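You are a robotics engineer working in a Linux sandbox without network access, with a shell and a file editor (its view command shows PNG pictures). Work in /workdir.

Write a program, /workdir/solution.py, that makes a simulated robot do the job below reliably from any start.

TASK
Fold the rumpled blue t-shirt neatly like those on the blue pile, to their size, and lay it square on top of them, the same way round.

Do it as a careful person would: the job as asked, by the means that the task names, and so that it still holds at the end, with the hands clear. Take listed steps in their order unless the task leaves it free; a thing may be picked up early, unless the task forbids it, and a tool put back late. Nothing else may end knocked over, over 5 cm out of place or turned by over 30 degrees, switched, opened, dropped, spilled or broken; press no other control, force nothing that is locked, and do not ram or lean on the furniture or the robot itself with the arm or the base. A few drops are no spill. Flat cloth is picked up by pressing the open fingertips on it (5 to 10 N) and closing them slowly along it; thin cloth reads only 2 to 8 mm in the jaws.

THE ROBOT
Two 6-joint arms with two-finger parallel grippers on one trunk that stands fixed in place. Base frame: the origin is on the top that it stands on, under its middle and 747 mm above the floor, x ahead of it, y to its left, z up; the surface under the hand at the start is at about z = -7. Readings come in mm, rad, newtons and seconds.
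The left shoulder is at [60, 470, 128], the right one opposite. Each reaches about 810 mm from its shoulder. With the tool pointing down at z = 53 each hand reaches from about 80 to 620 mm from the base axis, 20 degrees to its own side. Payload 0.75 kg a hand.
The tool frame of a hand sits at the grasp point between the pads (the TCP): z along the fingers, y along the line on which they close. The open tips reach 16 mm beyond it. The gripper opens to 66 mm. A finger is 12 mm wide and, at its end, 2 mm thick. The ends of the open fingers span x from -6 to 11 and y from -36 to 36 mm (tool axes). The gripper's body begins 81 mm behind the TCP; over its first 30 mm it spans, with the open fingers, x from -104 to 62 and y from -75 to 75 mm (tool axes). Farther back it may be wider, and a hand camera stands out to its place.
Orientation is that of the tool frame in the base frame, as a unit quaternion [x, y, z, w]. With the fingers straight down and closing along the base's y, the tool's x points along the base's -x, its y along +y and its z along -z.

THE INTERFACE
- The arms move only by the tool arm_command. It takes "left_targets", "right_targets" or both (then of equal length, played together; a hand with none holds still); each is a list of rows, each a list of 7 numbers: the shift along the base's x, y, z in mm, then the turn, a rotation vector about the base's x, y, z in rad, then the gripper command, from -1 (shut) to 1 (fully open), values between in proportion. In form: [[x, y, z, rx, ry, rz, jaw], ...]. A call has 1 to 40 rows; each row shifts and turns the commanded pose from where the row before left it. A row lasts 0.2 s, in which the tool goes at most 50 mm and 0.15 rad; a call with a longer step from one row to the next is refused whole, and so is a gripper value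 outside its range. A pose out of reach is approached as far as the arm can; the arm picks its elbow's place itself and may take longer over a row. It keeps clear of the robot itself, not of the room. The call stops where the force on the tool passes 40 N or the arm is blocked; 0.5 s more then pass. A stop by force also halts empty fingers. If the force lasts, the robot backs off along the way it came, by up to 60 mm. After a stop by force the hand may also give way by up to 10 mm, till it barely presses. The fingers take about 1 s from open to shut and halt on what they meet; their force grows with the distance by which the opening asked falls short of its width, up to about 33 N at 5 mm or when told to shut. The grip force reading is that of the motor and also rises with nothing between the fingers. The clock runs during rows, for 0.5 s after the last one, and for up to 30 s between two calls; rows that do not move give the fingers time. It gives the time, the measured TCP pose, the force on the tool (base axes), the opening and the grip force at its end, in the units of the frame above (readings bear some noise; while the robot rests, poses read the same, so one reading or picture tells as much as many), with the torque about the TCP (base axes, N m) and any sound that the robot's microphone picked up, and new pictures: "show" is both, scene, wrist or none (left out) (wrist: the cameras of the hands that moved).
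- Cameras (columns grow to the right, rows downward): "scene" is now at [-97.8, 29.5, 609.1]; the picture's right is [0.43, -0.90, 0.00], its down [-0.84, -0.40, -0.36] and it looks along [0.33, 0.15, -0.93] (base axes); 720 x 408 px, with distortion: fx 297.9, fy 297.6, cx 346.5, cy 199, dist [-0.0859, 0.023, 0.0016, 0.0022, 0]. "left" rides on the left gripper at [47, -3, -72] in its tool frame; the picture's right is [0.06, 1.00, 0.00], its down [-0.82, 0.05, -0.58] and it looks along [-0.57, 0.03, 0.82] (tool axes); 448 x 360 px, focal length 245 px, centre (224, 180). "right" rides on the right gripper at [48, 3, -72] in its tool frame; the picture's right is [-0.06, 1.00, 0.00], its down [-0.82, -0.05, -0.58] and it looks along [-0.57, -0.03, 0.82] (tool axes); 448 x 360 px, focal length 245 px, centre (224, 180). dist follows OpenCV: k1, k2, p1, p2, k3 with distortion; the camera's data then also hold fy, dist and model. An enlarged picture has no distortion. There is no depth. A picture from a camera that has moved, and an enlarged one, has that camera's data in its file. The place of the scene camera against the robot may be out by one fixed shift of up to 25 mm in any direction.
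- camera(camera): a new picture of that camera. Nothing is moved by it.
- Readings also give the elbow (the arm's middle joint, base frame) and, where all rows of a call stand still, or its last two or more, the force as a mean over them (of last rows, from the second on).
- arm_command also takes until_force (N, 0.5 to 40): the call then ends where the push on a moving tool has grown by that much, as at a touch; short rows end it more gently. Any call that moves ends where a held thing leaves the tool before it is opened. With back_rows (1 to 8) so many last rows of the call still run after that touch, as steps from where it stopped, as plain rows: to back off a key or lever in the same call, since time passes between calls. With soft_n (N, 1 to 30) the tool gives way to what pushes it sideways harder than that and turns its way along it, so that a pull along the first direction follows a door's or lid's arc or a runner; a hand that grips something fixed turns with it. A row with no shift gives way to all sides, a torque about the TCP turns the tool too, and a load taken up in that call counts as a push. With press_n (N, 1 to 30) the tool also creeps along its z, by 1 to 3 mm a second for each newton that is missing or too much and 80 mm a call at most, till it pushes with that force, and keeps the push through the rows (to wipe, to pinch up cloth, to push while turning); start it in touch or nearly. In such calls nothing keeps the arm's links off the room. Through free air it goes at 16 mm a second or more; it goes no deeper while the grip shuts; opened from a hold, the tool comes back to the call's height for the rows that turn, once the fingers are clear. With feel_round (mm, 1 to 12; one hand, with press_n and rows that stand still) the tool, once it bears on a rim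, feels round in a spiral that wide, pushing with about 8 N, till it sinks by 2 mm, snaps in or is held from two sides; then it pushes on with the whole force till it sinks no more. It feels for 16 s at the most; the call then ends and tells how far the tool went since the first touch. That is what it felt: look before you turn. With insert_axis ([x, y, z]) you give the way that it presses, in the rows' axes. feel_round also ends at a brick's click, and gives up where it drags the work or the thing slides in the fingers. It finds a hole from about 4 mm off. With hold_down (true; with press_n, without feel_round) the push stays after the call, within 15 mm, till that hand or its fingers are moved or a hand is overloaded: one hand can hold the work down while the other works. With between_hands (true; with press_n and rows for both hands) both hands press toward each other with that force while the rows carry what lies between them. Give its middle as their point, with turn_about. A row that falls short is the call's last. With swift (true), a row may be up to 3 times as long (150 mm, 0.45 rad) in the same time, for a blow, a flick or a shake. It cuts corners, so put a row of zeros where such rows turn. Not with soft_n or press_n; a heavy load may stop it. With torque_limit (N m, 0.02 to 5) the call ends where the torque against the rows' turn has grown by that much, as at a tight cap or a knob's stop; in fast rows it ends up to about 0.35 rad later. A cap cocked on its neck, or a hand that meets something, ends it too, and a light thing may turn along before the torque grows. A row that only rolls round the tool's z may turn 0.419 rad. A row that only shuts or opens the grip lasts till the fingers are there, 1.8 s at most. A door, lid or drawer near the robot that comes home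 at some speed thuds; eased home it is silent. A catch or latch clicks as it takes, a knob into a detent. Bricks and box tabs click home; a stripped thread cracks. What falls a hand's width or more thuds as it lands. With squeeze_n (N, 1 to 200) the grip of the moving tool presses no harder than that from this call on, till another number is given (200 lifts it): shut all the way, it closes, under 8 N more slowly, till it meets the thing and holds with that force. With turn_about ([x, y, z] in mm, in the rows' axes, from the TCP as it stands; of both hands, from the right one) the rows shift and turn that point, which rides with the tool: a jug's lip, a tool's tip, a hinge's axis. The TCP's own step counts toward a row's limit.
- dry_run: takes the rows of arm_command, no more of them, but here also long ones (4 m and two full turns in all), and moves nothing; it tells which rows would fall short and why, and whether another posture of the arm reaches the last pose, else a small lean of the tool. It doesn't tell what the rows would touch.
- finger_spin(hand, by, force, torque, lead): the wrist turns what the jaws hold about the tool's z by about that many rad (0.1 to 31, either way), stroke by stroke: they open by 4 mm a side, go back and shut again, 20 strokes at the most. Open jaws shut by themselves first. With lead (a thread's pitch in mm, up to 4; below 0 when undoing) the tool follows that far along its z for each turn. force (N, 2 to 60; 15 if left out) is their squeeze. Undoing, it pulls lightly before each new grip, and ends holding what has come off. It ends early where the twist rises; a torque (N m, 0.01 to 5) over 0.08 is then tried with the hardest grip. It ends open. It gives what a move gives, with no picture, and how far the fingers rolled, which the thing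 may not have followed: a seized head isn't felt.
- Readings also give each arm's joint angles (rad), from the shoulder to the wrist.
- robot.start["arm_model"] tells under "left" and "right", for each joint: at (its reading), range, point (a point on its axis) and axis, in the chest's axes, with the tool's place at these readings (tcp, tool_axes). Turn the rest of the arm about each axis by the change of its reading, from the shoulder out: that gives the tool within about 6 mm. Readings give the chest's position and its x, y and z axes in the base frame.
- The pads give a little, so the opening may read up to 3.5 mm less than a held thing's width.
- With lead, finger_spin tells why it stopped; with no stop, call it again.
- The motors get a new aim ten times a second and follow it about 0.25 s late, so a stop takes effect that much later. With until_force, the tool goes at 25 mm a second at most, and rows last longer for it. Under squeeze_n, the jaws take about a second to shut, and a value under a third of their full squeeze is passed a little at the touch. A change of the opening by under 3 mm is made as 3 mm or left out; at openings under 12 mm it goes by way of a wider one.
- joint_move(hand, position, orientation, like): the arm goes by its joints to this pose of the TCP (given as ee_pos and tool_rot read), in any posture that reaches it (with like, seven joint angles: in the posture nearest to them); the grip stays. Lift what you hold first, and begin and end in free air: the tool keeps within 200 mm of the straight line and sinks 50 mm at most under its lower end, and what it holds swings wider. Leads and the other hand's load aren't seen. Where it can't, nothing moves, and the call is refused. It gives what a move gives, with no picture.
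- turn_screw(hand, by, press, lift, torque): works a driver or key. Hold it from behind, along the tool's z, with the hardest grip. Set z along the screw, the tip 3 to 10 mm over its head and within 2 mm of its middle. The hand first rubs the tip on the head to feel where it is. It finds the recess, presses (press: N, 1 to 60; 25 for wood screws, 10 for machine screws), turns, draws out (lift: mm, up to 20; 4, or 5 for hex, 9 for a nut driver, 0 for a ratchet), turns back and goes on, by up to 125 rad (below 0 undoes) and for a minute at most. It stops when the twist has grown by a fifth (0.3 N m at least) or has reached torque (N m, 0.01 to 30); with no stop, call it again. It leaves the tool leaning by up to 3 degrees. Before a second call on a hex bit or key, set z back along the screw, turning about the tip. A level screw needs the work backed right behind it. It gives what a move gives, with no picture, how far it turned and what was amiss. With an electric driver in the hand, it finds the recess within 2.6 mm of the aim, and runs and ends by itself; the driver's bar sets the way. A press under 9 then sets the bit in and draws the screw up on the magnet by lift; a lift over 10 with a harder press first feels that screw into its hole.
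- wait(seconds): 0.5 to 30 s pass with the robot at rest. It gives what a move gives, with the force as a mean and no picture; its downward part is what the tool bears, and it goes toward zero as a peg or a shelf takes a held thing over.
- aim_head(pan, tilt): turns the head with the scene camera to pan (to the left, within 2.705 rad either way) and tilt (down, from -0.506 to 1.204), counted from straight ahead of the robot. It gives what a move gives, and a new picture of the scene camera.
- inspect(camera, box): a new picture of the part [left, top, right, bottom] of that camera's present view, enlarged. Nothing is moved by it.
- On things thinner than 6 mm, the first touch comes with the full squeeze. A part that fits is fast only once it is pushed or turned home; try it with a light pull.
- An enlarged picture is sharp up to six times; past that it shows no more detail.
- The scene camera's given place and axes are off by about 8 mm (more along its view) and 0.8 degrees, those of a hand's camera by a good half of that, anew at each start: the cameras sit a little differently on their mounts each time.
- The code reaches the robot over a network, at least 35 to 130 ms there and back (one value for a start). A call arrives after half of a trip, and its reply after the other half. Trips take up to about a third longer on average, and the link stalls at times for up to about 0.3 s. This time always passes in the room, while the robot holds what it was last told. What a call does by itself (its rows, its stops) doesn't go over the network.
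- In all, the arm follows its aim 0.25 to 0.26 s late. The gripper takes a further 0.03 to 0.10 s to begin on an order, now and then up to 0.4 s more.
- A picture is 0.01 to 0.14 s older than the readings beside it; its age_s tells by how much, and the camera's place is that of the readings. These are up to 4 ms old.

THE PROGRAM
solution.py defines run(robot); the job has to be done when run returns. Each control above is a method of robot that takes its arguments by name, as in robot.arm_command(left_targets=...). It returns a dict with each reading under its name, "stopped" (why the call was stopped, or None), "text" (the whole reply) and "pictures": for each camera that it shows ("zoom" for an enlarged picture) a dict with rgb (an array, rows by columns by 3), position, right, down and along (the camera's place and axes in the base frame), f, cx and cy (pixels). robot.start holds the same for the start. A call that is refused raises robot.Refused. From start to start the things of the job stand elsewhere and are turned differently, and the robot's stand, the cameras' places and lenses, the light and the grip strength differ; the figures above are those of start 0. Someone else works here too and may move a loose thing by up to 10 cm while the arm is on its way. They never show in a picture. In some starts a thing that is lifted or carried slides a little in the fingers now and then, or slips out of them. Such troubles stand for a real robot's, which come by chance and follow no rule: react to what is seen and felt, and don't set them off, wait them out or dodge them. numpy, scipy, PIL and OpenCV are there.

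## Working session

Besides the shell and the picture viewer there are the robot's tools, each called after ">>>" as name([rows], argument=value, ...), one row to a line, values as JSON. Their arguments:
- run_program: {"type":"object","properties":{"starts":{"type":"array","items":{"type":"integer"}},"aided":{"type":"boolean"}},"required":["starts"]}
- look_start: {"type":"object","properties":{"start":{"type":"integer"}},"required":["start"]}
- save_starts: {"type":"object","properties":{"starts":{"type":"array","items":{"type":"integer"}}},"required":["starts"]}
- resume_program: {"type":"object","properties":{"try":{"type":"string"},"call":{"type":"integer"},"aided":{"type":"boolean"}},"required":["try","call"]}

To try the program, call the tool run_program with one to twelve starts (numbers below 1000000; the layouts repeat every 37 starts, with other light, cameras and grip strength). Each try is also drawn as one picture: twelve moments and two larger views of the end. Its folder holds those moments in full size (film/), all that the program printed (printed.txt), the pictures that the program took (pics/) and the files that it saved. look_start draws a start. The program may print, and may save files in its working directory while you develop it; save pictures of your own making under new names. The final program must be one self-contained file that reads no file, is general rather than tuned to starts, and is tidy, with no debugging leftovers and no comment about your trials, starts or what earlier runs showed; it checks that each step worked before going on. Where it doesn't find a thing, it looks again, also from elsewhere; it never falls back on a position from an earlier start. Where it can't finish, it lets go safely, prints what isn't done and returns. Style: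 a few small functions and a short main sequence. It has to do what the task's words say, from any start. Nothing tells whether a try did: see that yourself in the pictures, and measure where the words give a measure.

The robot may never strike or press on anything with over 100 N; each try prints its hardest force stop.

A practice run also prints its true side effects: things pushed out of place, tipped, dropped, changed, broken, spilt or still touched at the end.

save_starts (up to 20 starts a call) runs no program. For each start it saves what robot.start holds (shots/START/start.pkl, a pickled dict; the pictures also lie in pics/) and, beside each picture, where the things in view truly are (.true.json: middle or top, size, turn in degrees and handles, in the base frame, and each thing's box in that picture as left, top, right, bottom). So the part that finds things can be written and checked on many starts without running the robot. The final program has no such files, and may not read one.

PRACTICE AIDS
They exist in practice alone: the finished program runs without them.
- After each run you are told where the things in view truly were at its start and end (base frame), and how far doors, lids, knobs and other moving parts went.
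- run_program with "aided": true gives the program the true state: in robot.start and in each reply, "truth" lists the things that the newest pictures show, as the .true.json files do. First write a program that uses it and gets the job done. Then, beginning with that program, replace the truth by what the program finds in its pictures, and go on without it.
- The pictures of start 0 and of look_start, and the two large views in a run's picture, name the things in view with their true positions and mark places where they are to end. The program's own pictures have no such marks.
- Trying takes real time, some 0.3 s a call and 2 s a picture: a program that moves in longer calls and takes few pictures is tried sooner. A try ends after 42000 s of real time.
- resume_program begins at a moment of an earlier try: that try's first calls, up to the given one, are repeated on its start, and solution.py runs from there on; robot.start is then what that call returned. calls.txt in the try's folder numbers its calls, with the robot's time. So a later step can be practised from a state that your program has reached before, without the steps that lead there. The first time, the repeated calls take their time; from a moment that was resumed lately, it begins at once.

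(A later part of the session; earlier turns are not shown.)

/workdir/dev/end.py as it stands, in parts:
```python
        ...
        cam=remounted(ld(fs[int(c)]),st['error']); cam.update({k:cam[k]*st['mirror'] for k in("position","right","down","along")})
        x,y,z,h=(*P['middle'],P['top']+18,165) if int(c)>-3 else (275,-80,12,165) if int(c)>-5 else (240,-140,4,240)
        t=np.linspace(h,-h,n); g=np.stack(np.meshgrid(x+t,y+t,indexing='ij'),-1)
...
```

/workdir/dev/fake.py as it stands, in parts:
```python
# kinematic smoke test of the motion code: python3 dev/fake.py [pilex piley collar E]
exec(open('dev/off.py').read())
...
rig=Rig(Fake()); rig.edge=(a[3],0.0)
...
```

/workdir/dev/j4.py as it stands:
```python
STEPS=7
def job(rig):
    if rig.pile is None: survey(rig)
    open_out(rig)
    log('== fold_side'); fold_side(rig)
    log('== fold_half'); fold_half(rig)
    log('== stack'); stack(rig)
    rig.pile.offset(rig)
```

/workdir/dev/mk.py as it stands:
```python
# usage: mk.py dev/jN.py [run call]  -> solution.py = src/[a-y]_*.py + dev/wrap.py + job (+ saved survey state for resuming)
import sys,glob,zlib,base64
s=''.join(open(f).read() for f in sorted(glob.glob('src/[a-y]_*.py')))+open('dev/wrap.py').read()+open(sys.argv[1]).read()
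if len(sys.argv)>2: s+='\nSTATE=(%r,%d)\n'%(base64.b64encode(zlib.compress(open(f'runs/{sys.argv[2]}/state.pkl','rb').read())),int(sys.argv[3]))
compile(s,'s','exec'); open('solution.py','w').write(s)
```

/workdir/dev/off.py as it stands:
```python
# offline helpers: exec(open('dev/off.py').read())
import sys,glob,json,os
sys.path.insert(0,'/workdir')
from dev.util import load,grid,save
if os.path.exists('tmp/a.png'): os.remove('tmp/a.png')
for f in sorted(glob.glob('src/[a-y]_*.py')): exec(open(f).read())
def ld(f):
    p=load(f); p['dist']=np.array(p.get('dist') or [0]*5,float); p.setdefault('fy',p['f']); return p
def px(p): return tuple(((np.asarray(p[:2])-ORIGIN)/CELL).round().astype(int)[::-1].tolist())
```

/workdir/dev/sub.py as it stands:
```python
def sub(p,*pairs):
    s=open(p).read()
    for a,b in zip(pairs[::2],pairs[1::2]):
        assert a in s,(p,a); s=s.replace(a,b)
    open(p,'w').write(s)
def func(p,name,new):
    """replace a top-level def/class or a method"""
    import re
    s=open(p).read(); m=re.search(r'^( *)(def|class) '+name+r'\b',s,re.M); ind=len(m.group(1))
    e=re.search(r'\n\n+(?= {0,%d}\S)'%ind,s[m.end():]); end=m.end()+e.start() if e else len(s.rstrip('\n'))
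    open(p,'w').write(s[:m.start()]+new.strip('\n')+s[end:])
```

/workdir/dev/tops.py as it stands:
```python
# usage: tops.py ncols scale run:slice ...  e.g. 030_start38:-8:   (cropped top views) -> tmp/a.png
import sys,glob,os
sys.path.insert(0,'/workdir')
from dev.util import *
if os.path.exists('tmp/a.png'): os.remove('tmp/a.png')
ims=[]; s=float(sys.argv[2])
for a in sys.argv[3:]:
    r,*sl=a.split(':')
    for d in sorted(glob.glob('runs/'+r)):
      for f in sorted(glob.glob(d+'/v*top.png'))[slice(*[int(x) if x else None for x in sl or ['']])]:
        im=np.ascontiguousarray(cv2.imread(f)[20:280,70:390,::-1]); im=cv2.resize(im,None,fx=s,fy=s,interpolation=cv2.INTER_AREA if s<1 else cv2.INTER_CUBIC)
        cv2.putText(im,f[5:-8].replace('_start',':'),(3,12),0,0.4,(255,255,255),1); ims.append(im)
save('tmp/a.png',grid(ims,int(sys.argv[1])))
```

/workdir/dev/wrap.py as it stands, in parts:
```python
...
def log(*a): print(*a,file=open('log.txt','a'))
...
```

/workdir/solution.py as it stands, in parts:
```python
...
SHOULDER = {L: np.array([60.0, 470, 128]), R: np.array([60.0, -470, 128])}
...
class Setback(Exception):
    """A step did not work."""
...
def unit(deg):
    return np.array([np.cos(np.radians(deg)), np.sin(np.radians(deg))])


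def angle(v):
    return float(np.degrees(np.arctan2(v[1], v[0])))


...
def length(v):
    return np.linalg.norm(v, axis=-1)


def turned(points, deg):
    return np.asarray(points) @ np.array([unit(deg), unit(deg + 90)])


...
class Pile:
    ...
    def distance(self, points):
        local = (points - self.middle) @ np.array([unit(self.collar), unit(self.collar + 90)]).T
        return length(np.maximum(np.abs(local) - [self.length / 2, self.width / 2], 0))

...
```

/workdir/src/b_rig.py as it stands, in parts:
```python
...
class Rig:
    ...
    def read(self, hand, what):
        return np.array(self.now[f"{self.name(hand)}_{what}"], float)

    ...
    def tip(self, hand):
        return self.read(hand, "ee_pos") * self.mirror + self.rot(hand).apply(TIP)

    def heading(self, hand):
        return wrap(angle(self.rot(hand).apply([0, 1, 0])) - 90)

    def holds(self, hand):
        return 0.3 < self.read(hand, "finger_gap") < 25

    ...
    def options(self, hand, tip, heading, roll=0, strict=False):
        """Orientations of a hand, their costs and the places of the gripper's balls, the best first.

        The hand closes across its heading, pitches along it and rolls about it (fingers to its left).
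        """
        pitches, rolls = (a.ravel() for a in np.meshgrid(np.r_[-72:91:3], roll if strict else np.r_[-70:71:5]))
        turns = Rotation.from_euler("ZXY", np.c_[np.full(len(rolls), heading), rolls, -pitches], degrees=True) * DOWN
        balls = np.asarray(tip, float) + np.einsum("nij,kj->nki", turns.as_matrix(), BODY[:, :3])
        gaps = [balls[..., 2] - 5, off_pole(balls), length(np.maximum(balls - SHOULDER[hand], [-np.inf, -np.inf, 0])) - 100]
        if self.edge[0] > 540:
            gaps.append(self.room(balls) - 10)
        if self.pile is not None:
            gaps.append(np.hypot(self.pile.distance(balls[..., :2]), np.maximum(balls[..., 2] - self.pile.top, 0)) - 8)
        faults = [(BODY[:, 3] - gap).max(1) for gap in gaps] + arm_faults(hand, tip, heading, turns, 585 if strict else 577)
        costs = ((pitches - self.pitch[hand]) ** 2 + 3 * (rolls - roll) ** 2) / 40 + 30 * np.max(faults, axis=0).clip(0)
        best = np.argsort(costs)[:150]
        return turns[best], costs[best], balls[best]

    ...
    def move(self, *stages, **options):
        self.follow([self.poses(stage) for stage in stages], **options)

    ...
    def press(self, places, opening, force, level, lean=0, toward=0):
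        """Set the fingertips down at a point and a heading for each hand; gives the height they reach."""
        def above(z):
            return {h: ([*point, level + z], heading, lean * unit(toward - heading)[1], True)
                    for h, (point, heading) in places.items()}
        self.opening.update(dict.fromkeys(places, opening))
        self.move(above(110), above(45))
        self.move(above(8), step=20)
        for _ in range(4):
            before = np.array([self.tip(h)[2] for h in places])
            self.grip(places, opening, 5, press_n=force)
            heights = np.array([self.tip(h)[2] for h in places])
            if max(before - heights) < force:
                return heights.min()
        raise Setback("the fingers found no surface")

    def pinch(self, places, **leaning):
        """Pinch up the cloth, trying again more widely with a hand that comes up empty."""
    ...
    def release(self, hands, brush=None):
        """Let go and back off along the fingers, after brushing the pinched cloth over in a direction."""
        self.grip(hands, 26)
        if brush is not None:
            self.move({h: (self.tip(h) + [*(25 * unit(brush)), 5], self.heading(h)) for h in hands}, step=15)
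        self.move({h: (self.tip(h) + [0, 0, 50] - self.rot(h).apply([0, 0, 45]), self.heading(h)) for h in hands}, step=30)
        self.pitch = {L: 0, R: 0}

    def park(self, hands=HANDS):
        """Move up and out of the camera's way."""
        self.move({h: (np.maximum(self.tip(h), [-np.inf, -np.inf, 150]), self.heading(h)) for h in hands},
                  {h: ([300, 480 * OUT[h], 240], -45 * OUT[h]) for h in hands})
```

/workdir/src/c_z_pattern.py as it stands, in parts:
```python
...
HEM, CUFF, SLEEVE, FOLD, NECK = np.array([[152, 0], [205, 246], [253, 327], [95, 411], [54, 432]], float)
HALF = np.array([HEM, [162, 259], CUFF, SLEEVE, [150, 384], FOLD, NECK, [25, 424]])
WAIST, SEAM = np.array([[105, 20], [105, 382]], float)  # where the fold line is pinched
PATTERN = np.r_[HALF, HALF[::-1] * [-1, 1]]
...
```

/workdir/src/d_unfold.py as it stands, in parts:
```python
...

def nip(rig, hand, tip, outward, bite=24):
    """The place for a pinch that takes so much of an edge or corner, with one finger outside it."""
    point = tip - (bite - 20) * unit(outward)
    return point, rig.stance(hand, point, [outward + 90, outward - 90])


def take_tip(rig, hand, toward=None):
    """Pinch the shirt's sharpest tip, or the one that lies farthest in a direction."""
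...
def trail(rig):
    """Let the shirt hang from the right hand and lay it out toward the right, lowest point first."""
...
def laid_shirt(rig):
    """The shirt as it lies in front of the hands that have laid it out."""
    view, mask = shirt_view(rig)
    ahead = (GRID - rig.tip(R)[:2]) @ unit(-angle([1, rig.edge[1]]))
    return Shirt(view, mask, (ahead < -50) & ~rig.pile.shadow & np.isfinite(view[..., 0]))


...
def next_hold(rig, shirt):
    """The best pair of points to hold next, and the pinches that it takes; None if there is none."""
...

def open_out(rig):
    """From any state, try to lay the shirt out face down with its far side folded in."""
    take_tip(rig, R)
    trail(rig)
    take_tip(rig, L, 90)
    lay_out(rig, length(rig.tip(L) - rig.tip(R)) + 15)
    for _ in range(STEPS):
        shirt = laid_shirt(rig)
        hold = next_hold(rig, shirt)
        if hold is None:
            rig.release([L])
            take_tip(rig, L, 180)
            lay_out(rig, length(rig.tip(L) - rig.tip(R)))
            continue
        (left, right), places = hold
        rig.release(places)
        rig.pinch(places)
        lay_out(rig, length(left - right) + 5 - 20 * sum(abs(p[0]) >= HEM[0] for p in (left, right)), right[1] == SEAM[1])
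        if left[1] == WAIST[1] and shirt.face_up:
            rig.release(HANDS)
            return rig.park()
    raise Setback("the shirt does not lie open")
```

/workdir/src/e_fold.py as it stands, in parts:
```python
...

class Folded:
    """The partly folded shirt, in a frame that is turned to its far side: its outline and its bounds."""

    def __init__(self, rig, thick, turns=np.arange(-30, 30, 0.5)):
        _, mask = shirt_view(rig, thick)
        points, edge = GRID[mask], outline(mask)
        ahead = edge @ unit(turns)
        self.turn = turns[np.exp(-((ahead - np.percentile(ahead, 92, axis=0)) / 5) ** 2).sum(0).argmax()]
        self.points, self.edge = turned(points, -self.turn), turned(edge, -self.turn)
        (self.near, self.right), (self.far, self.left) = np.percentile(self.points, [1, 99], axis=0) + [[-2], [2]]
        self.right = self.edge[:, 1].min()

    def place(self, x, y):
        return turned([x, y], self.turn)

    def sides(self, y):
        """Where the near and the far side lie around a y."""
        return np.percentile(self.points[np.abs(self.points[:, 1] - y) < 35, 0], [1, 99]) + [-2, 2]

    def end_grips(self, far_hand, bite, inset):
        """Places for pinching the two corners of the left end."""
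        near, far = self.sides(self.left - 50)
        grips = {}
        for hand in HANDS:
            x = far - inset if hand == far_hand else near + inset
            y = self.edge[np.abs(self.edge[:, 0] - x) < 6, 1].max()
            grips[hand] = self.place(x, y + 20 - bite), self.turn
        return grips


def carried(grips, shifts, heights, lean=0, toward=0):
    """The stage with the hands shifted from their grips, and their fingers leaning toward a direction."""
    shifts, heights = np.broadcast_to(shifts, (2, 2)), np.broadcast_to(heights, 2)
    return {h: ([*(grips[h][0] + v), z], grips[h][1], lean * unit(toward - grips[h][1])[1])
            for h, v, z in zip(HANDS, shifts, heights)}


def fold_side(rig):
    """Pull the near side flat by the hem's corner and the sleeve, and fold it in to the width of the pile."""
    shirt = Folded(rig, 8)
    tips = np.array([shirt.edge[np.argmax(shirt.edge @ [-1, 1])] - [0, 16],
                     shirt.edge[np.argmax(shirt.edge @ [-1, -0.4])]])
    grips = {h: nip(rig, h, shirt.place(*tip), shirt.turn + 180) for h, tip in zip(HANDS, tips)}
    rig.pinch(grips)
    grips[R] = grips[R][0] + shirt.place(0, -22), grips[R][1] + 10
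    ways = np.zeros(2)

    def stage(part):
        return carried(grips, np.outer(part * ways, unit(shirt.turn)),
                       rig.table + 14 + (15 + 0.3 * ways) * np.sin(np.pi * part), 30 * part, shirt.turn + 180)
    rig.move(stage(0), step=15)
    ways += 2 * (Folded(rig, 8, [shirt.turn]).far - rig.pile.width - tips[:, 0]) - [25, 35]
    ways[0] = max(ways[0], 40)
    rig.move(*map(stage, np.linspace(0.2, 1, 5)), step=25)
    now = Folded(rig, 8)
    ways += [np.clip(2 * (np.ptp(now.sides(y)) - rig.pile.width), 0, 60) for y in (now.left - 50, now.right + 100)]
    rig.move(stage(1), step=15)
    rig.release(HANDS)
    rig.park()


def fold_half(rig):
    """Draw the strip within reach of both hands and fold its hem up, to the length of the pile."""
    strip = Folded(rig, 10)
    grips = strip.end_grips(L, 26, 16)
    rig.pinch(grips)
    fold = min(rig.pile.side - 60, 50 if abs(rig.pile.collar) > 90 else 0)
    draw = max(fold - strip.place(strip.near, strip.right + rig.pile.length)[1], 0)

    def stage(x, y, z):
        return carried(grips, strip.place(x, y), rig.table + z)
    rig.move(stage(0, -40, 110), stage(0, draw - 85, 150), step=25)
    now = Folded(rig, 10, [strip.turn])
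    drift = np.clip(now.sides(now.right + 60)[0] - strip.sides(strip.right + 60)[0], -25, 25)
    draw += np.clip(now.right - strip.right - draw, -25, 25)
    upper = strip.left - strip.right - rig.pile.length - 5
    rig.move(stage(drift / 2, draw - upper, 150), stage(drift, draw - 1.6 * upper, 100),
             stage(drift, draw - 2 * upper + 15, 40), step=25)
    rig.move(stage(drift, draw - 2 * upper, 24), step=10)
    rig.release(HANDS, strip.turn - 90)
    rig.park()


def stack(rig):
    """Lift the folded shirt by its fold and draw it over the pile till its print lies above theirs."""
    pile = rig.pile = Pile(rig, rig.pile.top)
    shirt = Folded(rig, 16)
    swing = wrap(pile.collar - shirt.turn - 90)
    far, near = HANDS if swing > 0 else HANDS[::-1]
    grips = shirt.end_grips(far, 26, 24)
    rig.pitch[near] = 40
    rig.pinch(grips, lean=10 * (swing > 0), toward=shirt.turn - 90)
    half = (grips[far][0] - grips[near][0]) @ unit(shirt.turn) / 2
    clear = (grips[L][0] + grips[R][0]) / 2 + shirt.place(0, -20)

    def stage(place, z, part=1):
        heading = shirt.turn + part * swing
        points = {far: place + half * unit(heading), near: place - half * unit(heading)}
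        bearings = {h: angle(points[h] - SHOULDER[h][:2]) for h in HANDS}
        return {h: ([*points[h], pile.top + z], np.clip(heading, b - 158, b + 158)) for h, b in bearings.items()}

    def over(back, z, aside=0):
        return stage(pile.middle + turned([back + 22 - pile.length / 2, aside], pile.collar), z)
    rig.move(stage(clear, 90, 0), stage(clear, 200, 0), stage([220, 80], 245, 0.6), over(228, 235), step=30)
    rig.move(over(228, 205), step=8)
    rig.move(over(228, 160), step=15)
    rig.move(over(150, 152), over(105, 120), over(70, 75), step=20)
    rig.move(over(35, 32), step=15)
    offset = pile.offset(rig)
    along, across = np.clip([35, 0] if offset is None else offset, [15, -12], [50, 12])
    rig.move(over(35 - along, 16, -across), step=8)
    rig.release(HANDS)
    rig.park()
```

View /workdir/tmp/a.png

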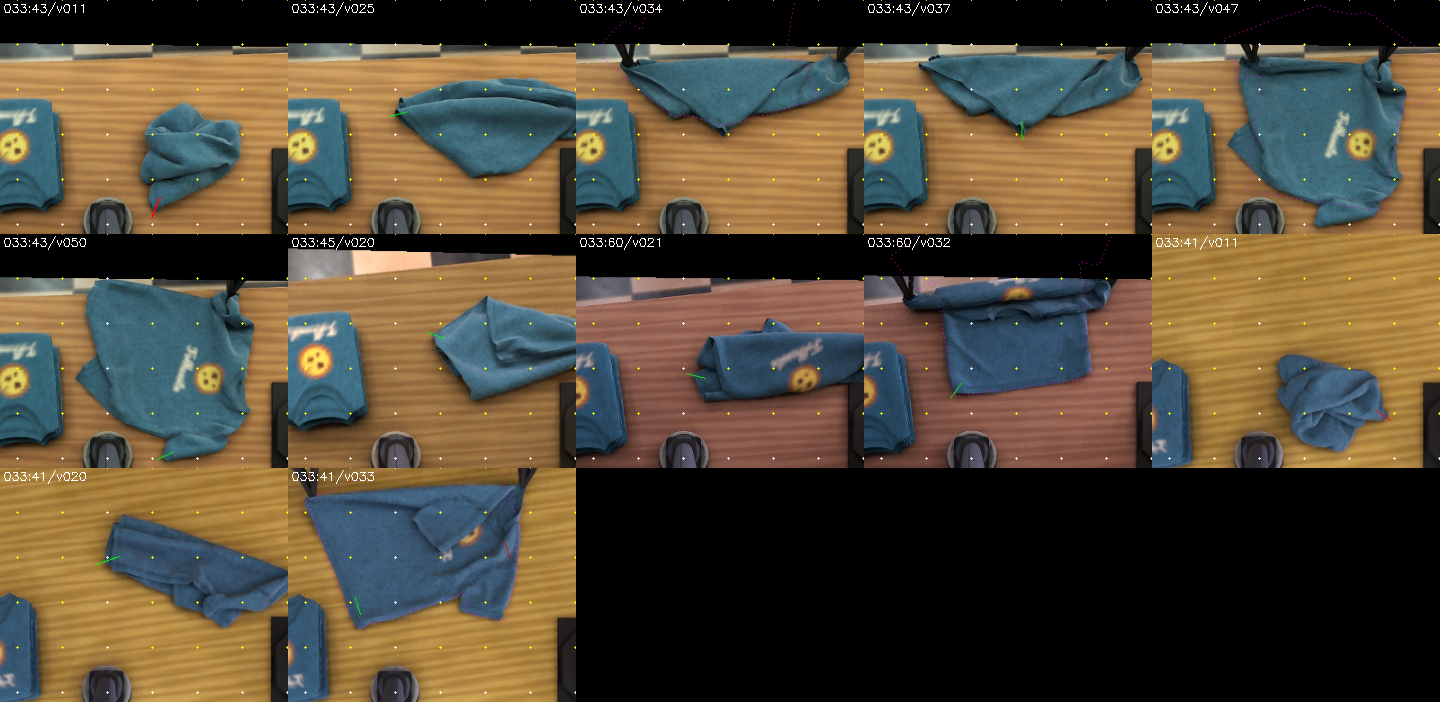

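```bash
cd /workdir && f(){ sed 's/ r[0-9]*  / /; s/ F\[[-0-9,]*\]//g; s/^[a-z_]*\.//; s/ t[0-9]*\.[0-9]//' | cut -c1-200; }; for s in 39 42; do grep lay_out runs/033_start$s/log.txt | tail -3 | f; done; sed -n '/== fold_half/,/== stack/p' runs/033_start41/log.txt | f | sed -n '5,14p'; python3 dev/tops.py 5 0.9 033_start39:2:7 033_start41:4:9
```

```text
lay_out.move #62 |l [78,55,364] h-92 t11 g3.8 |r [-45,-293,357] h87 t1 g3.8  T[[88,56,140],[56,81,340],[-58,-235,227],[7,-232,67],[-60,-317,280]]
lay_out.move #63 |l [72,69,325] h-92 t1 g3.8 |r [-56,-289,318] h88 t1 g3.8  T[[90,60,101],[45,92,302],[-53,-225,189],[20,-229,32],[-67,-313,240]]
lay_out.move #64 |l [368,61,1] h-92 t31 g4.2 |r [358,-317,3] h88 t31 g3.9  T[[151,59,-5],[332,76,11],[232,-256,8],[108,-239,-6],[287,-351,-5]]
lay_out.move #63 |l [67,64,360] h-86 t8 g2.9 |r [-14,-294,353] h93 t2 g3.1  T[[77,60,122],[53,83,331],[-18,-246,247],[38,-244,38],[-20,-336,262]]
lay_out.move #64 |l [63,71,312] h-86 t1 g2.9 |r [-22,-293,318] h94 t1 g3.1  T[[72,55,73],[48,90,285],[-19,-247,210],[46,-249,6],[-22,-338,228]]
lay_out.move #65 |l [363,102,11] h-85 t30 g2.9 |r [383,-273,5] h95 t31 g3.1  T[[126,86,-7],[330,125,-1],[271,-222,2],[69,-239,-7],[301,-313,-7]]
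press.grip #66 |l [342,106,1] h7 t8 g39.6 |r [186,96,1] h7 t12 g40.9  T[[318,103,5],[204,96,3],[309,-208,9],[255,-224,10],[306,-309,-1]]
press.grip #67 |l [342,106,1] h7 t8 g39.6 |r [186,96,1] h7 t12 g40.9  T[[318,103,5],[204,96,3],[309,-208,9],[255,-224,10],[306,-309,-1]]
pinch.grip #68 |l [341,105,1] h7 t9 g2.2 |r [188,96,2] h7 t12 g3.3  T[[316,118,4],[204,102,5],[302,-188,8],[252,-211,10],[302,-297,-1]]
pinch.shift #69 |l [335,113,9] h7 t11 g2.2 |r [187,88,11] h7 t11 g3.1  T[[314,126,3],[203,94,14],[303,-186,8],[253,-210,10],[304,-295,-1]]
move #70 |l [345,115,155] h7 t6 g2.2 |r [185,109,146] h6 t18 g2.9  T[[320,138,140],[202,113,150],[302,-121,8],[253,-146,10],[306,-232,-1]]
FOLDED turn 7.0 near,far,right,left [ 183.  323. -273.   87.] size 140 359
move #72 |l [381,-165,48] h7 t44 g2.2 |r [225,-186,61] h7 t16 g2.9  T[[358,-154,36],[240,-181,65],[302,-121,9],[253,-145,10],[306,-230,-1]]
move #73 |l [383,-188,22] h7 t48 g2.2 |r [231,-204,32] h7 t14 g2.9  T[[362,-177,16],[246,-199,36],[303,-126,9],[253,-150,7],[305,-233,-1]]
release.grip #74 |l [385,-190,24] h7 t49 g25.3 |r [231,-204,31] h7 t14 g26.0  T[[367,-171,14],[256,-221,18],[303,-125,9],[253,-149,8],[306,-232,-1]]
release.move #75 |l [385,-214,31] h7 t60 g26.2 |r [232,-233,33] h7 t0 g26.0  T[[362,-195,17],[246,-224,18],[305,-135,9],[252,-152,8],[293,-244,-1]]
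```

View /workdir/tmp/a.png

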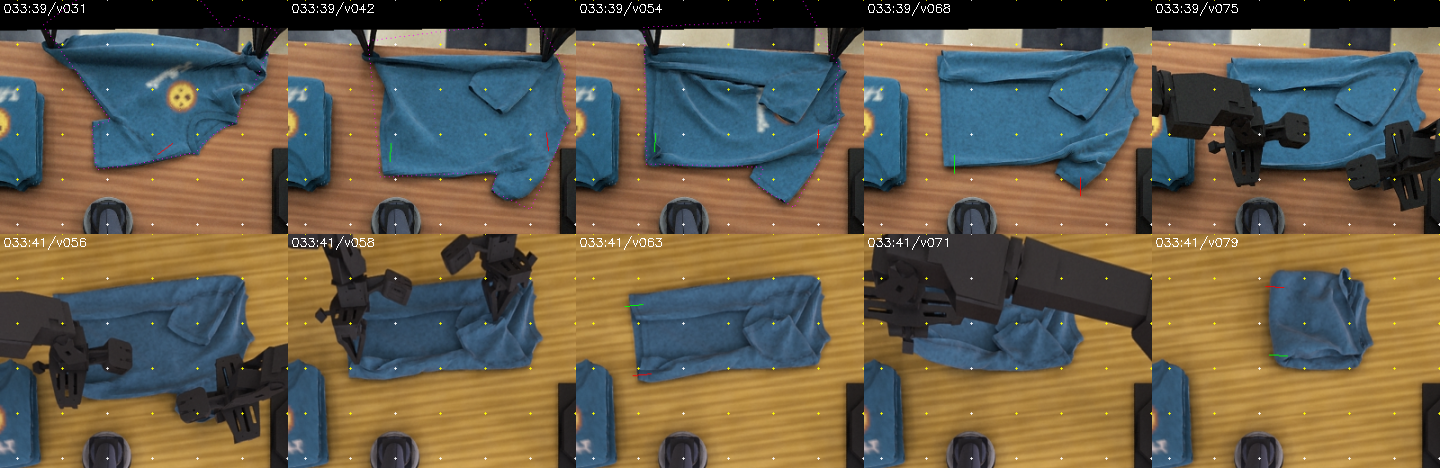

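```bash
cd /workdir
cat > tmp/ed.py <<'E'
exec(open('dev/sub.py').read())
sub('src/b_rig.py','585 if strict else 577)','585 - 0.07 * tip[2])','0.3 < self.read','0.15 < self.read','for _ in range(4):\n            before','for _ in range(9):\n            before')
sub('src/c_z_pattern.py','[[105, 20], [105, 382]]','[[88, 20], [105, 382]]')
func('src/d_unfold.py','lay_out','''
def lay_out(rig, span, hang):
    """Hang the shirt from both hands and lay it out away from the robot, along the table's far edge."""
    firsts, depths = hang
    away = -angle([1, rig.edge[1]])
    y = turned(rig.pile.middle, -away)[1] - rig.pile.width / 2
    y = min(y - 45, 70) if hang == CREASED else min(y, 150) + 20 - 110 * (hang == DEEP)
    last = min(rig.edge[0] - 18, 380 if hang == CREASED else 430)

    def stage(xs, z, lean=0, aside=0):
        breadth = np.sqrt(max(span ** 2 - (xs[0] - xs[1]) ** 2, 150 ** 2))
        left, right = turned(np.c_[xs, y - span - aside + np.array([breadth, 0])], away)
        out = right - SHOULDER[R][:2]
        push = out * max(115 / length(out) - 1, 0)
        high = max(rig.table + z, rig.pile.top + 50 - 4 * rig.pile.distance(left + push))
        return {L: ([*(left + push), high], away - 90, -lean), R: ([*(right + push), rig.table + z], away + 90, lean)}

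    def ahead(z, first, depth):
        wiped = np.clip(last - 1.1 * (depth - 23), first + 35, first + 90)
        return np.interp(z, [max(depth - 15 - (last - wiped) / 1.1, 8), depth - 15, depth + 15], [last, wiped, first])

    def laying(z):
        aside = np.interp(depths[1] - z, [0, 100], [25, 0]) * (hang == CREASED)
        return stage([ahead(z, *side) for side in zip(firsts, depths)], z, 30 * max(1 - z / 280, 0), aside)
    rig.move({h: (np.maximum(rig.tip(h), [130, -np.inf, 170]), rig.heading(h)) for h in HANDS},
             stage([200, 200], min(depths[1] + 60, 420)), laying(min(depths[1] + 50, 420)), step=38)
    rig.move(laying(depths[1] + 15), step=8)
    rig.move(*map(laying, np.linspace(depths[1] - 15, 8, 8)), step=32)
''')
sub('src/d_unfold.py','''

def nip(''','''
# Ways in which the shirt hangs: the x at which each hand begins to lay it down, and how deep it hangs there.
# Held across its middle it hangs doubled, and held by a side it lands with that side folded in.
DOUBLED, DEEP, CREASED = ((70, 50), (255, 255)), ((10, 0), (395, 395)), ((85, -80), (220, 300))


def nip(''')
func('src/d_unfold.py','open_out','''
def open_out(rig):
    """From any state, try to lay the shirt out face down with its far side folded in."""
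    take_tip(rig, R)
    trail(rig)
    take_tip(rig, L, 90)
    span, hang, done = rig.span() + 20, DOUBLED, False
    for _ in range(STEPS):
        lay_out(rig, span, hang)
        if done:
            rig.release(HANDS)
            return rig.park()
        shirt = laid_shirt(rig)
        hold = next_hold(rig, shirt)
        if hold is None:
            hand, hang = (R, DOUBLED) if hang == DEEP else (L, DEEP)
            rig.release([hand])
            take_tip(rig, hand, 180)
            span = rig.span() + 50 * (hand == R)
            continue
        (left, right), places = hold
        rig.release(places)
        rig.pinch(places)
        span = length(left - right) + 8 - 22 * sum(abs(p[0]) >= HEM[0] for p in (left, right))
        hang = CREASED if right[1] == SEAM[1] else DOUBLED
        done = left[1] == WAIST[1] and shirt.face_up
    raise Setback("the shirt does not lie open")
''')
sub('src/b_rig.py','''    def holds(''','''    def span(self):
        return length(self.tip(L) - self.tip(R))

    def holds(''')
sub('src/e_fold.py','''
class Folded:
    """The partly folded shirt, in a frame that is turned to its far side: its outline and its bounds."""

    def __init__(self, rig, thick, turns=np.arange(-30, 30, 0.5)):''','''
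# The sides are folded in a little farther toward the hem, so that they stay shut while the shirt hangs.
TAPER = 90 - angle(SEAM - WAIST)


class Folded:
    """The partly folded shirt, in a frame that is turned with it: its outline and its bounds."""

    def __init__(self, rig, thick, turn=None):''',
'''        ahead = edge @ unit(turns)
        self.turn = turns[np.exp(-((ahead - np.percentile(ahead, 92, axis=0)) / 5) ** 2).sum(0).argmax()]
        self.points, self.edge = turned(points, -self.turn), turned(edge, -self.turn)
''','''        if turn is None:
            turns = np.r_[-30:30:0.5]
            ahead = edge @ unit(turns)
            turn = turns[np.exp(-((ahead - np.percentile(ahead, 92, axis=0)) / 5) ** 2).sum(0).argmax()] - TAPER
        self.turn, self.points, self.edge = turn, turned(points, -turn), turned(edge, -turn)
''',
'self.sides(self.left - 50)\n        grips','self.sides(self.left - 30)\n        grips')
func('src/e_fold.py','fold_side','''
def fold_side(rig):
    """Pull the near sleeve flat and fold the near side in to the width of the pile."""
    shirt = Folded(rig, 8)
    tips = np.array([shirt.edge[np.argmax(shirt.edge @ [-1, 1])] - [0, 16],
                     shirt.edge[np.argmax(shirt.edge @ [-1, -0.4])]])
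    grips = {h: nip(rig, h, shirt.place(*tip), shirt.turn + 180) for h, tip in zip(HANDS, tips)}
    rig.pinch(grips)
    flat = [shirt.far - FOLD[0] - SLEEVE[0] + 10, shirt.right + NECK[1] - SLEEVE[1] - 5]
    pull = np.clip(flat - tips[1], [-50, -35], 0)
    grips[R] = grips[R][0] + shirt.place(*pull), grips[R][1] - 0.4 * pull[1]
    widths = rig.pile.width - np.array([28, 0])
    ways = 2 * ([shirt.sides(y)[1] - x for x, y in tips] - widths - [0, pull[0]]) - [25, 30]

    def stage(part):
        return carried(grips, np.outer(part * ways, unit(shirt.turn)),
                       rig.table + 14 + (15 + 0.3 * ways) * np.sin(np.pi * part), 30 * part, shirt.turn + 180)
    rig.move(stage(0), step=15)
    ways += 2 * np.clip(Folded(rig, 8, shirt.turn).far - shirt.far, -30, 0)
    rig.move(*map(stage, np.linspace(0.2, 1, 5)), step=25)
    now = Folded(rig, 8)
    ways += np.clip(2 * ([np.ptp(now.sides(y)) for y in (now.left - 30, now.right + 100)] - widths), 0, 60)
    rig.move(stage(1), step=15)
    rig.release(HANDS)
    rig.park()
''')
sub('src/e_fold.py','end_grips(L, 26, 16)','end_grips(L, 26, 15)','Folded(rig, 10, [strip.turn])','Folded(rig, 10, strip.turn)',
'''    rig.release(HANDS, strip.turn - 90)
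    rig.park()
''','''    rig.release(HANDS, strip.turn - 90)
    rig.park()
    return Folded(rig, 16, strip.turn)
''','def stack(rig):','def stack(rig, shirt):','''    shirt = Folded(rig, 16)
''','','end_grips(far, 26, 24)','end_grips(far, 26, 20)',
'back + 22 - pile','back + 10 - pile',
'over(228, 235)','over(240, 235)','over(228, 205), step=8','over(240, 205), step=12','over(228, 160)','over(240, 160)',
'over(150, 152), over(105, 120), over(70, 75)','over(160, 152), over(115, 120), over(78, 75)',
'over(35, 32)','over(42, 30)',
'''np.clip([35, 0] if offset is None else offset, [15, -12], [50, 12])''','''np.clip([30, 0] if offset is None else offset, [10, -12], [45, 12])''')
sub('dev/j4.py',"fold_half(rig)\n","p=fold_half(rig)\n","stack(rig)","stack(rig,p)","STEPS=7","STEPS=8")
sub('dev/fake.py',"fold_half(rig)\n","p=fold_half(rig)\n","stack(rig)","stack(rig,p)")
open('dev/fake.py','a').write('''print('lay'); rig.opening={L:0,R:0}
for sp,hg in ((370,CREASED),(340,DEEP)): lay_out(rig,sp,hg)
''')
sub('dev/end.py',"if int(c)>-5","if int(c)>-5")
E
python3 tmp/ed.py && python3 dev/fake.py 176 163 186 420 | sed -n '/^lay/,$p' | sed 's/, /,/g' | head -19;  python3 dev/mk.py dev/j4.py && grep -c TAPER solution.py
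```

```text
lay
   l [300,480,240] h-45 r0 p-0 c0 | r [300,-480,240] h45 r0 p-0 c0
   l [200,24,366] h-90 r5 p30 c24 | r [200,-346,366] h90 r0 p3 c0
   l [85,-40,356] h-90 r0 p36 c32 | r [-80,-372,356] h90 r0 p-0 c0
   l [85,-40,322] h-90 r0 p30 c22 | r [-80,-372,322] h90 r0 p-0 c0
   l [84,-4,292] h-90 r0 p15 c6 | r [9,-367,292] h90 r0 p-0 c0
   l [85,14,252] h-90 r-5 p3 c0 | r [63,-355,252] h90 r5 p-0 c0
   l [161,19,212] h-90 r-10 p-0 c0 | r [116,-348,212] h90 r10 p-0 c0
   l [206,22,173] h-90 r-10 p-0 c0 | r [169,-346,173] h90 r10 p-0 c0
   l [249,22,133] h-90 r-15 p-0 c0 | r [221,-346,133] h90 r15 p-0 c0
   l [293,23,94] h-90 r-20 p-0 c0 | r [274,-346,94] h90 r20 p-0 c0
   l [336,23,54] h-90 r-25 p6 c1 | r [327,-346,54] h90 r25 p-0 c0
   l [380,24,15] h-90 r-25 p12 c5 | r [380,-346,15] h90 r30 p-0 c0
   l [380,24,170] h-90 r0 p12 c4 | r [380,-346,170] h90 r0 p-0 c0
   l [200,-22,426] h-90 r10 p51 c73 | r [200,-362,426] h90 r-10 p15 c13
   l [10,-22,426] h-90 r-5 p48 c59 | r [0,-362,426] h90 r10 p9 c721
   l [10,-22,416] h-90 r0 p48 c58 | r [0,-362,416] h90 r5 p9 c670
   l [44,-18,386] h-90 r-0 p39 c38 | r [34,-358,386] h90 r5 p6 c475
   l [104,-20,333] h-90 r0 p27 c18 | r [94,-360,333] h90 r0 p-0 c0
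2
```

```bash
cd /workdir && cat > tmp/ed.py <<'E'
exec(open('dev/sub.py').read())
sub('src/d_unfold.py','y = min(y - 45, 70) if hang == CREASED else min(y, 150) + 20 - 110 * (hang == DEEP)','y = {CREASED: min(y - 45, 70), DOUBLED: min(y + 20, 170), DEEP: span - 320}[hang]')
E
python3 tmp/ed.py && python3 dev/fake.py 176 163 186 420 | tail -10 | head -3;  python3 dev/mk.py dev/j4.py && grep -c "DEEP: span" solution.py
```

```text
   l [10, 20, 426] h-90 r0 p42 c44 | r [0, -320, 426] h90 r0 p18 c65
   l [10, 20, 416] h-90 r-5 p39 c40 | r [0, -320, 416] h90 r5 p15 c8
   l [45, 20, 386] h-90 r0 p33 c27 | r [35, -320, 386] h90 r0 p9 c2
1
```

>>> run_program(starts=[37,39,41,42,43,45,58,60], aided=true)

```text
start 37: the program ran to its end; ended at 332 s after 171 calls; force stops 0; side effects: none; picture: runs/034_start37/film.png
truly, at the start (base frame, mm): rumpled blue t-shirt middle [189.0, 171.0, 16.0], its own corners (two of the hem, then the upper outer ends) [[205.0, 160.0, -9.0], [186.0, 224.0, -8.0], [173.0, 264.0, -4.0], [236.0, 83.0, -9.0]], the middle of its top edge [217.0, 282.0, -8.0], 24% lying open; folded blue t-shirt middle [135.0, -229.0, 42.0], turned -93.0 degrees; folded blue t-shirt middle [148.0, -231.0, 21.0], turned -92.0 degrees; folded blue t-shirt middle [139.0, -227.0, 0.0], turned -94.0 degrees
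truly, at the end (base frame, mm): rumpled blue t-shirt middle [106.0, -237.0, 62.0], its own corners (two of the hem, then the upper outer ends) [[209.0, -203.0, 61.0], [211.0, -355.0, 46.0], [156.0, -228.0, 60.0], [144.0, -264.0, 62.0]], the middle of its top edge [215.0, -229.0, 61.0], 30% lying open; folded blue t-shirt middle [130.0, -230.0, 42.0], turned -97.0 degrees; folded blue t-shirt middle [147.0, -232.0, 21.0], turned -92.0 degrees; folded blue t-shirt middle [139.0, -228.0, 0.0], turned -95.0 degrees

start 39: the program ran to its end; ended at 237 s after 128 calls; force stops 0; side effects: none; picture: runs/034_start39/film.png
truly, at the start (base frame, mm): rumpled blue t-shirt middle [201.0, -207.0, 19.0], its own corners (two of the hem, then the upper outer ends) [[182.0, -202.0, -6.0], [222.0, -256.0, -6.0], [247.0, -289.0, -2.0], [128.0, -140.0, -6.0]], the middle of its top edge [212.0, -321.0, -6.0], 24% lying open; folded blue t-shirt middle [184.0, 232.0, 45.0], turned 87.0 degrees; folded blue t-shirt middle [171.0, 233.0, 24.0], turned 89.0 degrees; folded blue t-shirt middle [180.0, 230.0, 3.0], turned 86.0 degrees
truly, at the end (base frame, mm): rumpled blue t-shirt middle [200.0, 209.0, 68.0], its own corners (two of the hem, then the upper outer ends) [[110.0, 135.0, 56.0], [133.0, 279.0, 61.0], [139.0, 183.0, 71.0], [142.0, 228.0, 66.0]], the middle of its top edge [88.0, 222.0, 57.0], 28% lying open; folded blue t-shirt middle [184.0, 232.0, 45.0], turned 87.0 degrees; folded blue t-shirt middle [171.0, 234.0, 24.0], turned 89.0 degrees; folded blue t-shirt middle [179.0, 230.0, 3.0], turned 86.0 degrees

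start 41: the program ran to its end; ended at 121 s after 64 calls; force stops 0; side effects: none; picture: runs/034_start41/film.png
truly, at the start (base frame, mm): rumpled blue t-shirt middle [126.0, 146.0, 23.0], its own corners (two of the hem, then the upper outer ends) [[143.0, 139.0, -2.0], [111.0, 197.0, -2.0], [91.0, 234.0, 2.0], [189.0, 70.0, -2.0]], the middle of its top edge [130.0, 261.0, -2.0], 24% lying open; folded blue t-shirt middle [84.0, -241.0, 49.0], turned -94.0 degrees; folded blue t-shirt middle [97.0, -243.0, 28.0], turned -93.0 degrees; folded blue t-shirt middle [89.0, -239.0, 7.0], turned -96.0 degrees
truly, at the end (base frame, mm): rumpled blue t-shirt middle [316.0, 30.0, 4.0], its own corners (two of the hem, then the upper outer ends) [[360.0, 137.0, 6.0], [317.0, 274.0, 2.0], [111.0, 54.0, 3.0], [448.0, -130.0, 1.0]], the middle of its top edge [202.0, -118.0, -1.0], 74% lying open; folded blue t-shirt middle [84.0, -242.0, 49.0], turned -94.0 degrees; folded blue t-shirt middle [97.0, -244.0, 28.0], turned -93.0 degrees; folded blue t-shirt middle [89.0, -240.0, 7.0], turned -96.0 degrees

start 42: the program ran to its end; ended at 240 s after 113 calls; force stops 0; side effects: none; picture: runs/034_start42/film.png
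truly, at the start (base frame, mm): rumpled blue t-shirt middle [262.0, -199.0, 17.0], its own corners (two of the hem, then the upper outer ends) [[247.0, -187.0, -7.0], [264.0, -252.0, -7.0], [275.0, -293.0, -3.0], [219.0, -110.0, -8.0]], the middle of its top edge [231.0, -309.0, -7.0], 24% lying open; folded blue t-shirt middle [203.0, 244.0, 43.0], turned 94.0 degrees; folded blue t-shirt middle [190.0, 244.0, 22.0], turned 95.0 degrees; folded blue t-shirt middle [199.0, 241.0, 2.0], turned 92.0 degrees
truly, at the end (base frame, mm): rumpled blue t-shirt middle [229.0, 241.0, 68.0], its own corners (two of the hem, then the upper outer ends) [[174.0, 150.0, 36.0], [164.0, 300.0, 60.0], [189.0, 233.0, 72.0], [170.0, 220.0, 65.0]], the middle of its top edge [116.0, 248.0, 58.0], 31% lying open; folded blue t-shirt middle [203.0, 246.0, 43.0], turned 93.0 degrees; folded blue t-shirt middle [190.0, 246.0, 22.0], turned 94.0 degrees; folded blue t-shirt middle [199.0, 243.0, 2.0], turned 92.0 degrees

start 43: the program ran to its end; ended at 191 s after 103 calls; force stops 0; side effects: shop shirt is still touched; picture: runs/034_start43/film.png
truly, at the start (base frame, mm): rumpled blue t-shirt middle [147.0, -170.0, 20.0], its own corners (two of the hem, then the upper outer ends) [[128.0, -168.0, -4.0], [176.0, -215.0, -4.0], [206.0, -244.0, 0.0], [64.0, -116.0, -4.0]], the middle of its top edge [177.0, -281.0, -4.0], 24% lying open; folded blue t-shirt middle [137.0, 192.0, 47.0], turned 92.0 degrees; folded blue t-shirt middle [124.0, 193.0, 26.0], turned 93.0 degrees; folded blue t-shirt middle [133.0, 190.0, 5.0], turned 91.0 degrees
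truly, at the end (base frame, mm): rumpled blue t-shirt middle [268.0, -124.0, 2.0], its own corners (two of the hem, then the upper outer ends) [[74.0, 17.0, 8.0], [79.0, -256.0, -3.0], [357.0, -198.0, 27.0], [328.0, 64.0, 25.0]], the middle of its top edge [305.0, -166.0, 9.0], 64% lying open; folded blue t-shirt middle [137.0, 192.0, 47.0], turned 91.0 degrees; folded blue t-shirt middle [125.0, 193.0, 26.0], turned 93.0 degrees; folded blue t-shirt middle [133.0, 190.0, 5.0], turned 91.0 degrees

start 45: the program ran to its end; ended at 225 s after 112 calls; force stops 0; side effects: none; picture: runs/034_start45/film.png
truly, at the start (base frame, mm): rumpled blue t-shirt middle [295.0, -241.0, 19.0], its own corners (two of the hem, then the upper outer ends) [[276.0, -239.0, -5.0], [324.0, -285.0, -5.0], [355.0, -314.0, -1.0], [212.0, -188.0, -6.0]], the middle of its top edge [326.0, -351.0, -5.0], 24% lying open; folded blue t-shirt middle [176.0, 163.0, 45.0], turned 96.0 degrees
truly, at the end (base frame, mm): rumpled blue t-shirt middle [203.0, 139.0, 65.0], its own corners (two of the hem, then the upper outer ends) [[144.0, 45.0, 10.0], [121.0, 201.0, 70.0], [156.0, 120.0, 68.0], [131.0, 126.0, 66.0]], the middle of its top edge [90.0, 140.0, 57.0], 29% lying open; folded blue t-shirt middle [177.0, 164.0, 45.0], turned 96.0 degrees; folded blue t-shirt middle [164.0, 163.0, 24.0], turned 97.0 degrees; folded blue t-shirt middle [173.0, 160.0, 3.0], turned 95.0 degrees

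start 58: the program ran to its end; ended at 247 s after 125 calls; force stops 0; side effects: none; picture: runs/034_start58/film.png
truly, at the start (base frame, mm): rumpled blue t-shirt middle [279.0, -72.0, 22.0], its own corners (two of the hem, then the upper outer ends) [[260.0, -68.0, -2.0], [304.0, -118.0, -2.0], [333.0, -150.0, 2.0], [200.0, -12.0, -3.0]], the middle of its top edge [301.0, -184.0, -2.0], 24% lying open; folded blue t-shirt middle [237.0, 298.0, 49.0], turned 93.0 degrees; folded blue t-shirt middle [224.0, 298.0, 27.0], turned 94.0 degrees; folded blue t-shirt middle [233.0, 295.0, 7.0], turned 91.0 degrees
truly, at the end (base frame, mm): rumpled blue t-shirt middle [253.0, 294.0, 74.0], its own corners (two of the hem, then the upper outer ends) [[177.0, 197.0, 66.0], [183.0, 369.0, 70.0], [198.0, 261.0, 79.0], [192.0, 285.0, 67.0]], the middle of its top edge [133.0, 280.0, 61.0], 28% lying open; folded blue t-shirt middle [237.0, 298.0, 49.0], turned 93.0 degrees; folded blue t-shirt middle [224.0, 298.0, 27.0], turned 94.0 degrees; folded blue t-shirt middle [233.0, 295.0, 7.0], turned 91.0 degrees

start 60: the program ran to its end; ended at 78 s after 45 calls; force stops 0; side effects: shop shirt is still touched; picture: runs/034_start60/film.png
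truly, at the start (base frame, mm): rumpled blue t-shirt middle [126.0, -220.0, 20.0], its own corners (two of the hem, then the upper outer ends) [[110.0, -211.0, -5.0], [135.0, -273.0, -5.0], [152.0, -312.0, -1.0], [71.0, -138.0, -5.0]], the middle of its top edge [111.0, -334.0, -5.0], 24% lying open; folded blue t-shirt middle [114.0, 224.0, 46.0], turned 96.0 degrees; folded blue t-shirt middle [101.0, 223.0, 25.0], turned 97.0 degrees
truly, at the end (base frame, mm): rumpled blue t-shirt middle [275.0, -76.0, 1.0], its own corners (two of the hem, then the upper outer ends) [[115.0, -224.0, 4.0], [80.0, 56.0, -4.0], [332.0, 156.0, -5.0], [369.0, -253.0, 10.0]], the middle of its top edge [258.0, -83.0, 0.0], 66% lying open; folded blue t-shirt middle [110.0, 221.0, 4.0], turned 95.0 degrees; folded blue t-shirt middle [101.0, 224.0, 25.0], turned 97.0 degrees; folded blue t-shirt middle [114.0, 224.0, 46.0], turned 96.0 degrees
```

```bash
cd /workdir && cat > dev/sum.sh <<'E'
for d in runs/$1_*; do echo; echo "--- ${d:5} $(grep -o '#[0-9]* t[0-9.]* r[0-9]*' $d/log.txt | tail -1)"; grep -v '^[a-z_.]* #[0-9]* t[0-9.]* r[0-9]*  |' $d/log.txt | grep -v '^==\|^survey [-1]' | cut -c1-${2:-150} | sed 's/\.0\([],]\|$\)/\1/g; s/np.float64//g; s/, /,/g; s/  */ /g; s/near,far,right,left.*size//; s/HOLD spots//; s/.right./R/; s/.left./L/; s/FOLDED turn/F/; s/\. / /g; s/\.\]/]/g; s/^shirt \([0-9.]*\) \[.* \([-0-9]*\)\]/\1 a\2/; s/\[\[-*88,20\],\[-*105,382\]\]/TURN/; s/\[\[-*152,0\],\[-*105,382\]\]/F1/; s/\[\[-*152,0\],\[-*253,327\]\]/D/; s/\[\[-*253,327\],\[-*253,327\]\]/S/' | tr '\n' ';'; done; echo
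E
bash dev/sum.sh 034; python3 dev/end.py 300 -9,-6,-3,-1 '034_*'
```

```text
--- 034_start37 #170 t332.3 r2197
0.83 a177 11.2 down 31276; [[71,5],[24,451]] -> None;0.75 a-95 23.4 down 84828; [[-140,338],[136,373]] -> None;0.97 a55 3.6 up 54456; [[213,370],[-178,66]] -> None;0.78 a-56 18.5 down 90320; [[-41,365],[207,218]] -> None;0.97 a-85 2.8 down 69176; [[-248,277],[241,265]] -> (D,[L]);0.96 a131 3.6 down 58024; [[175,51],[-212,354]] -> (F1,[R]);0.97 a-169 4.0 up 86996; [[-112,9],[-61,380]] -> (TURN,[L,R]);F 1.3112895910050781  311 438;F 1.3112895910050781  250 413;F 0.31128959100507814  185 426;F 0.8112895910050781  185 434;PILE MOVED 142 pinch.press.move [-4 -1 -1 -4];F 0.8112895910050781  184 373;F 0.8112895910050781  191 216;OFFSET None;OFFSET [-19 1];
--- 034_start39 #127 t236.6 r1770
0.95 a-126 3.7 up 23264; [[-160,24],[213,271]] -> None;0.82 a-103 14.4 up 71196; [[-160,258],[114,307]] -> None;0.98 a125 3.4 down 64552; [[184,30],[-180,312]] -> (F1,[R]);0.94 a178 6.7 up 78696; [[-76,-45],[-72,336]] -> (TURN,[L,R]);F -4.688710408994922  298 430;F -4.688710408994922  250 421;F -4.688710408994922  177 422;F -4.188710408994922  178 426;F -4.188710408994922  182 342;F -4.188710408994922  182 210;OFFSET [ 27 -18];OFFSET [-6 -5];
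--- 034_start41 #64 t120.5 r861
0.88 a-20 9.1 down 40188; [[-126,423],[66,2]] -> None;0.54 a136 24.8 down 45700; [[151,193],[-70,394]] -> None;0.91 a31 10.8 up 78380; [[157,389],[-6,50]] -> (F1,[L,R]);SHORT 63 20 the other arm; short by 5.0 mm and 0.017 rad)Ljoints allow a turn about the tool's z of: [0.349,-2.269]Rjoints allow a turn ab;SHORT 64 9 he other arm; short by 18.0 mm and 0.035 rad)Ljoints allow a turn about the tool's z of: [0.175,-2.094]Rjoints allow a turn abo;FAILED an arm did not get to its place;
--- 034_start42 #112 t239.5 r1802
0.97 a134 3.7 up 66760; [[155,33],[-189,322]] -> (F1,[R]);0.88 a-172 10.8 down 81116; [[-101,-21],[-77,351]] -> (TURN,[L,R]);0.91 a-179 10.8 up 73852; [[-51,32],[-72,402]] -> (TURN,[L,R]);F 2.311289591005078  297 431;F 2.311289591005078  241 392;F 2.311289591005078  182 412;F 3.311289591005078  185 430;F 3.311289591005078  114 342;F 3.311289591005078  200 217;OFFSET None;OFFSET None;
--- 034_start43 #103 t190.6 r1469
0.98 a128 3.6 up 71876; [[158,38],[-218,311]] -> (F1,[R]);0.87 a-181 14.8 down 87344; [[-89,-24],[-113,352]] -> (D,[R]);0.96 a125 4.1 up 67776; [[171,54],[-239,323]] -> (F1,[R]);0.69 a16 17.4 down 56660; [[142,501],[48,141]] -> None;0.87 a-94 11.1 up 66224; [[-177,268],[171,301]] -> (D,[L]);SHORT 94 5 joint angles: [0.407,0.51,0,1.676,0.175,1.475,-1.272]Relbow: [242.1,-391.9,361]Ljoints allow a turn about the tool's;SHORT 98 5 joint angles: [0.407,0.51,0,1.676,0.175,1.475,-1.272]Relbow: [242.1,-391.9,361]Ljoints allow a turn about the tool's;SHORT 102 5 joint angles: [0.407,0.51,0,1.676,0.175,1.475,-1.274]Relbow: [242.1,-391.9,361]Ljoints allow a turn about the tool';FAILED the fingers did not catch the cloth;
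--- 034_start45 #111 t224.8 r1705
0.97 a137 3.3 up 65840; [[155,26],[-165,305]] -> (F1,[R]);0.94 a-166 5.9 down 87704; [[-118,3],[-68,374]] -> (TURN,[L,R]);0.94 a-176 6.1 up 77200; [[-55,15],[-70,392]] -> (TURN,[L,R]);F 3.311289591005078  296 433;F 3.311289591005078  256 362;F 4.811289591005078  171 421;F 4.811289591005078  172 421;PILE MOVED 84 pinch.press.grip [ 0 2 -3 0];PILE MOVED 85 fold_half.pinch.grip [ 0 -1 3 0];F 4.811289591005078  146 321;F 4.811289591005078  196 206;OFFSET [31 2];OFFSET [-1 6];
--- 034_start58 #124 t247.2 r1861
0.83 a94 8.1 up 17936; [[217,308],[-225,318]] -> None;0.81 a-90 10.3 down 72276; [[-123,289],[143,304]] -> None;0.96 a133 3.9 down 62612; [[173,31],[-188,333]] -> (F1,[R]);0.92 a-175 7.6 up 75500; [[-76,-12],[-61,361]] -> (TURN,[L,R]);F 1.3112895910050781  285 430;F 1.3112895910050781  235 404;F -1.6887104089949219  177 421;F 1.8112895910050781  177 424;F 1.8112895910050781  144 357;F 1.8112895910050781  193 216;OFFSET None;OFFSET None;
--- 034_start60 #45 t78.2 r626
0.98 a-82 3.9 down 69340; [[-228,279],[214,257]] -> (D,[L]);SHORT 36 5 4.1Rjoint angles: [0.476,0.593,0,1.527,0.188,1.515,-1.255] right_elbow: [252.9,-370.1,343]Ljoints allow a turn about;SHORT 40 5 4.3Rjoint angles: [0.476,0.593,0,1.527,0.188,1.515,-1.255] right_elbow: [252.9,-370.1,343]Ljoints allow a turn about;FAILED the fingers did not catch the cloth;
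```

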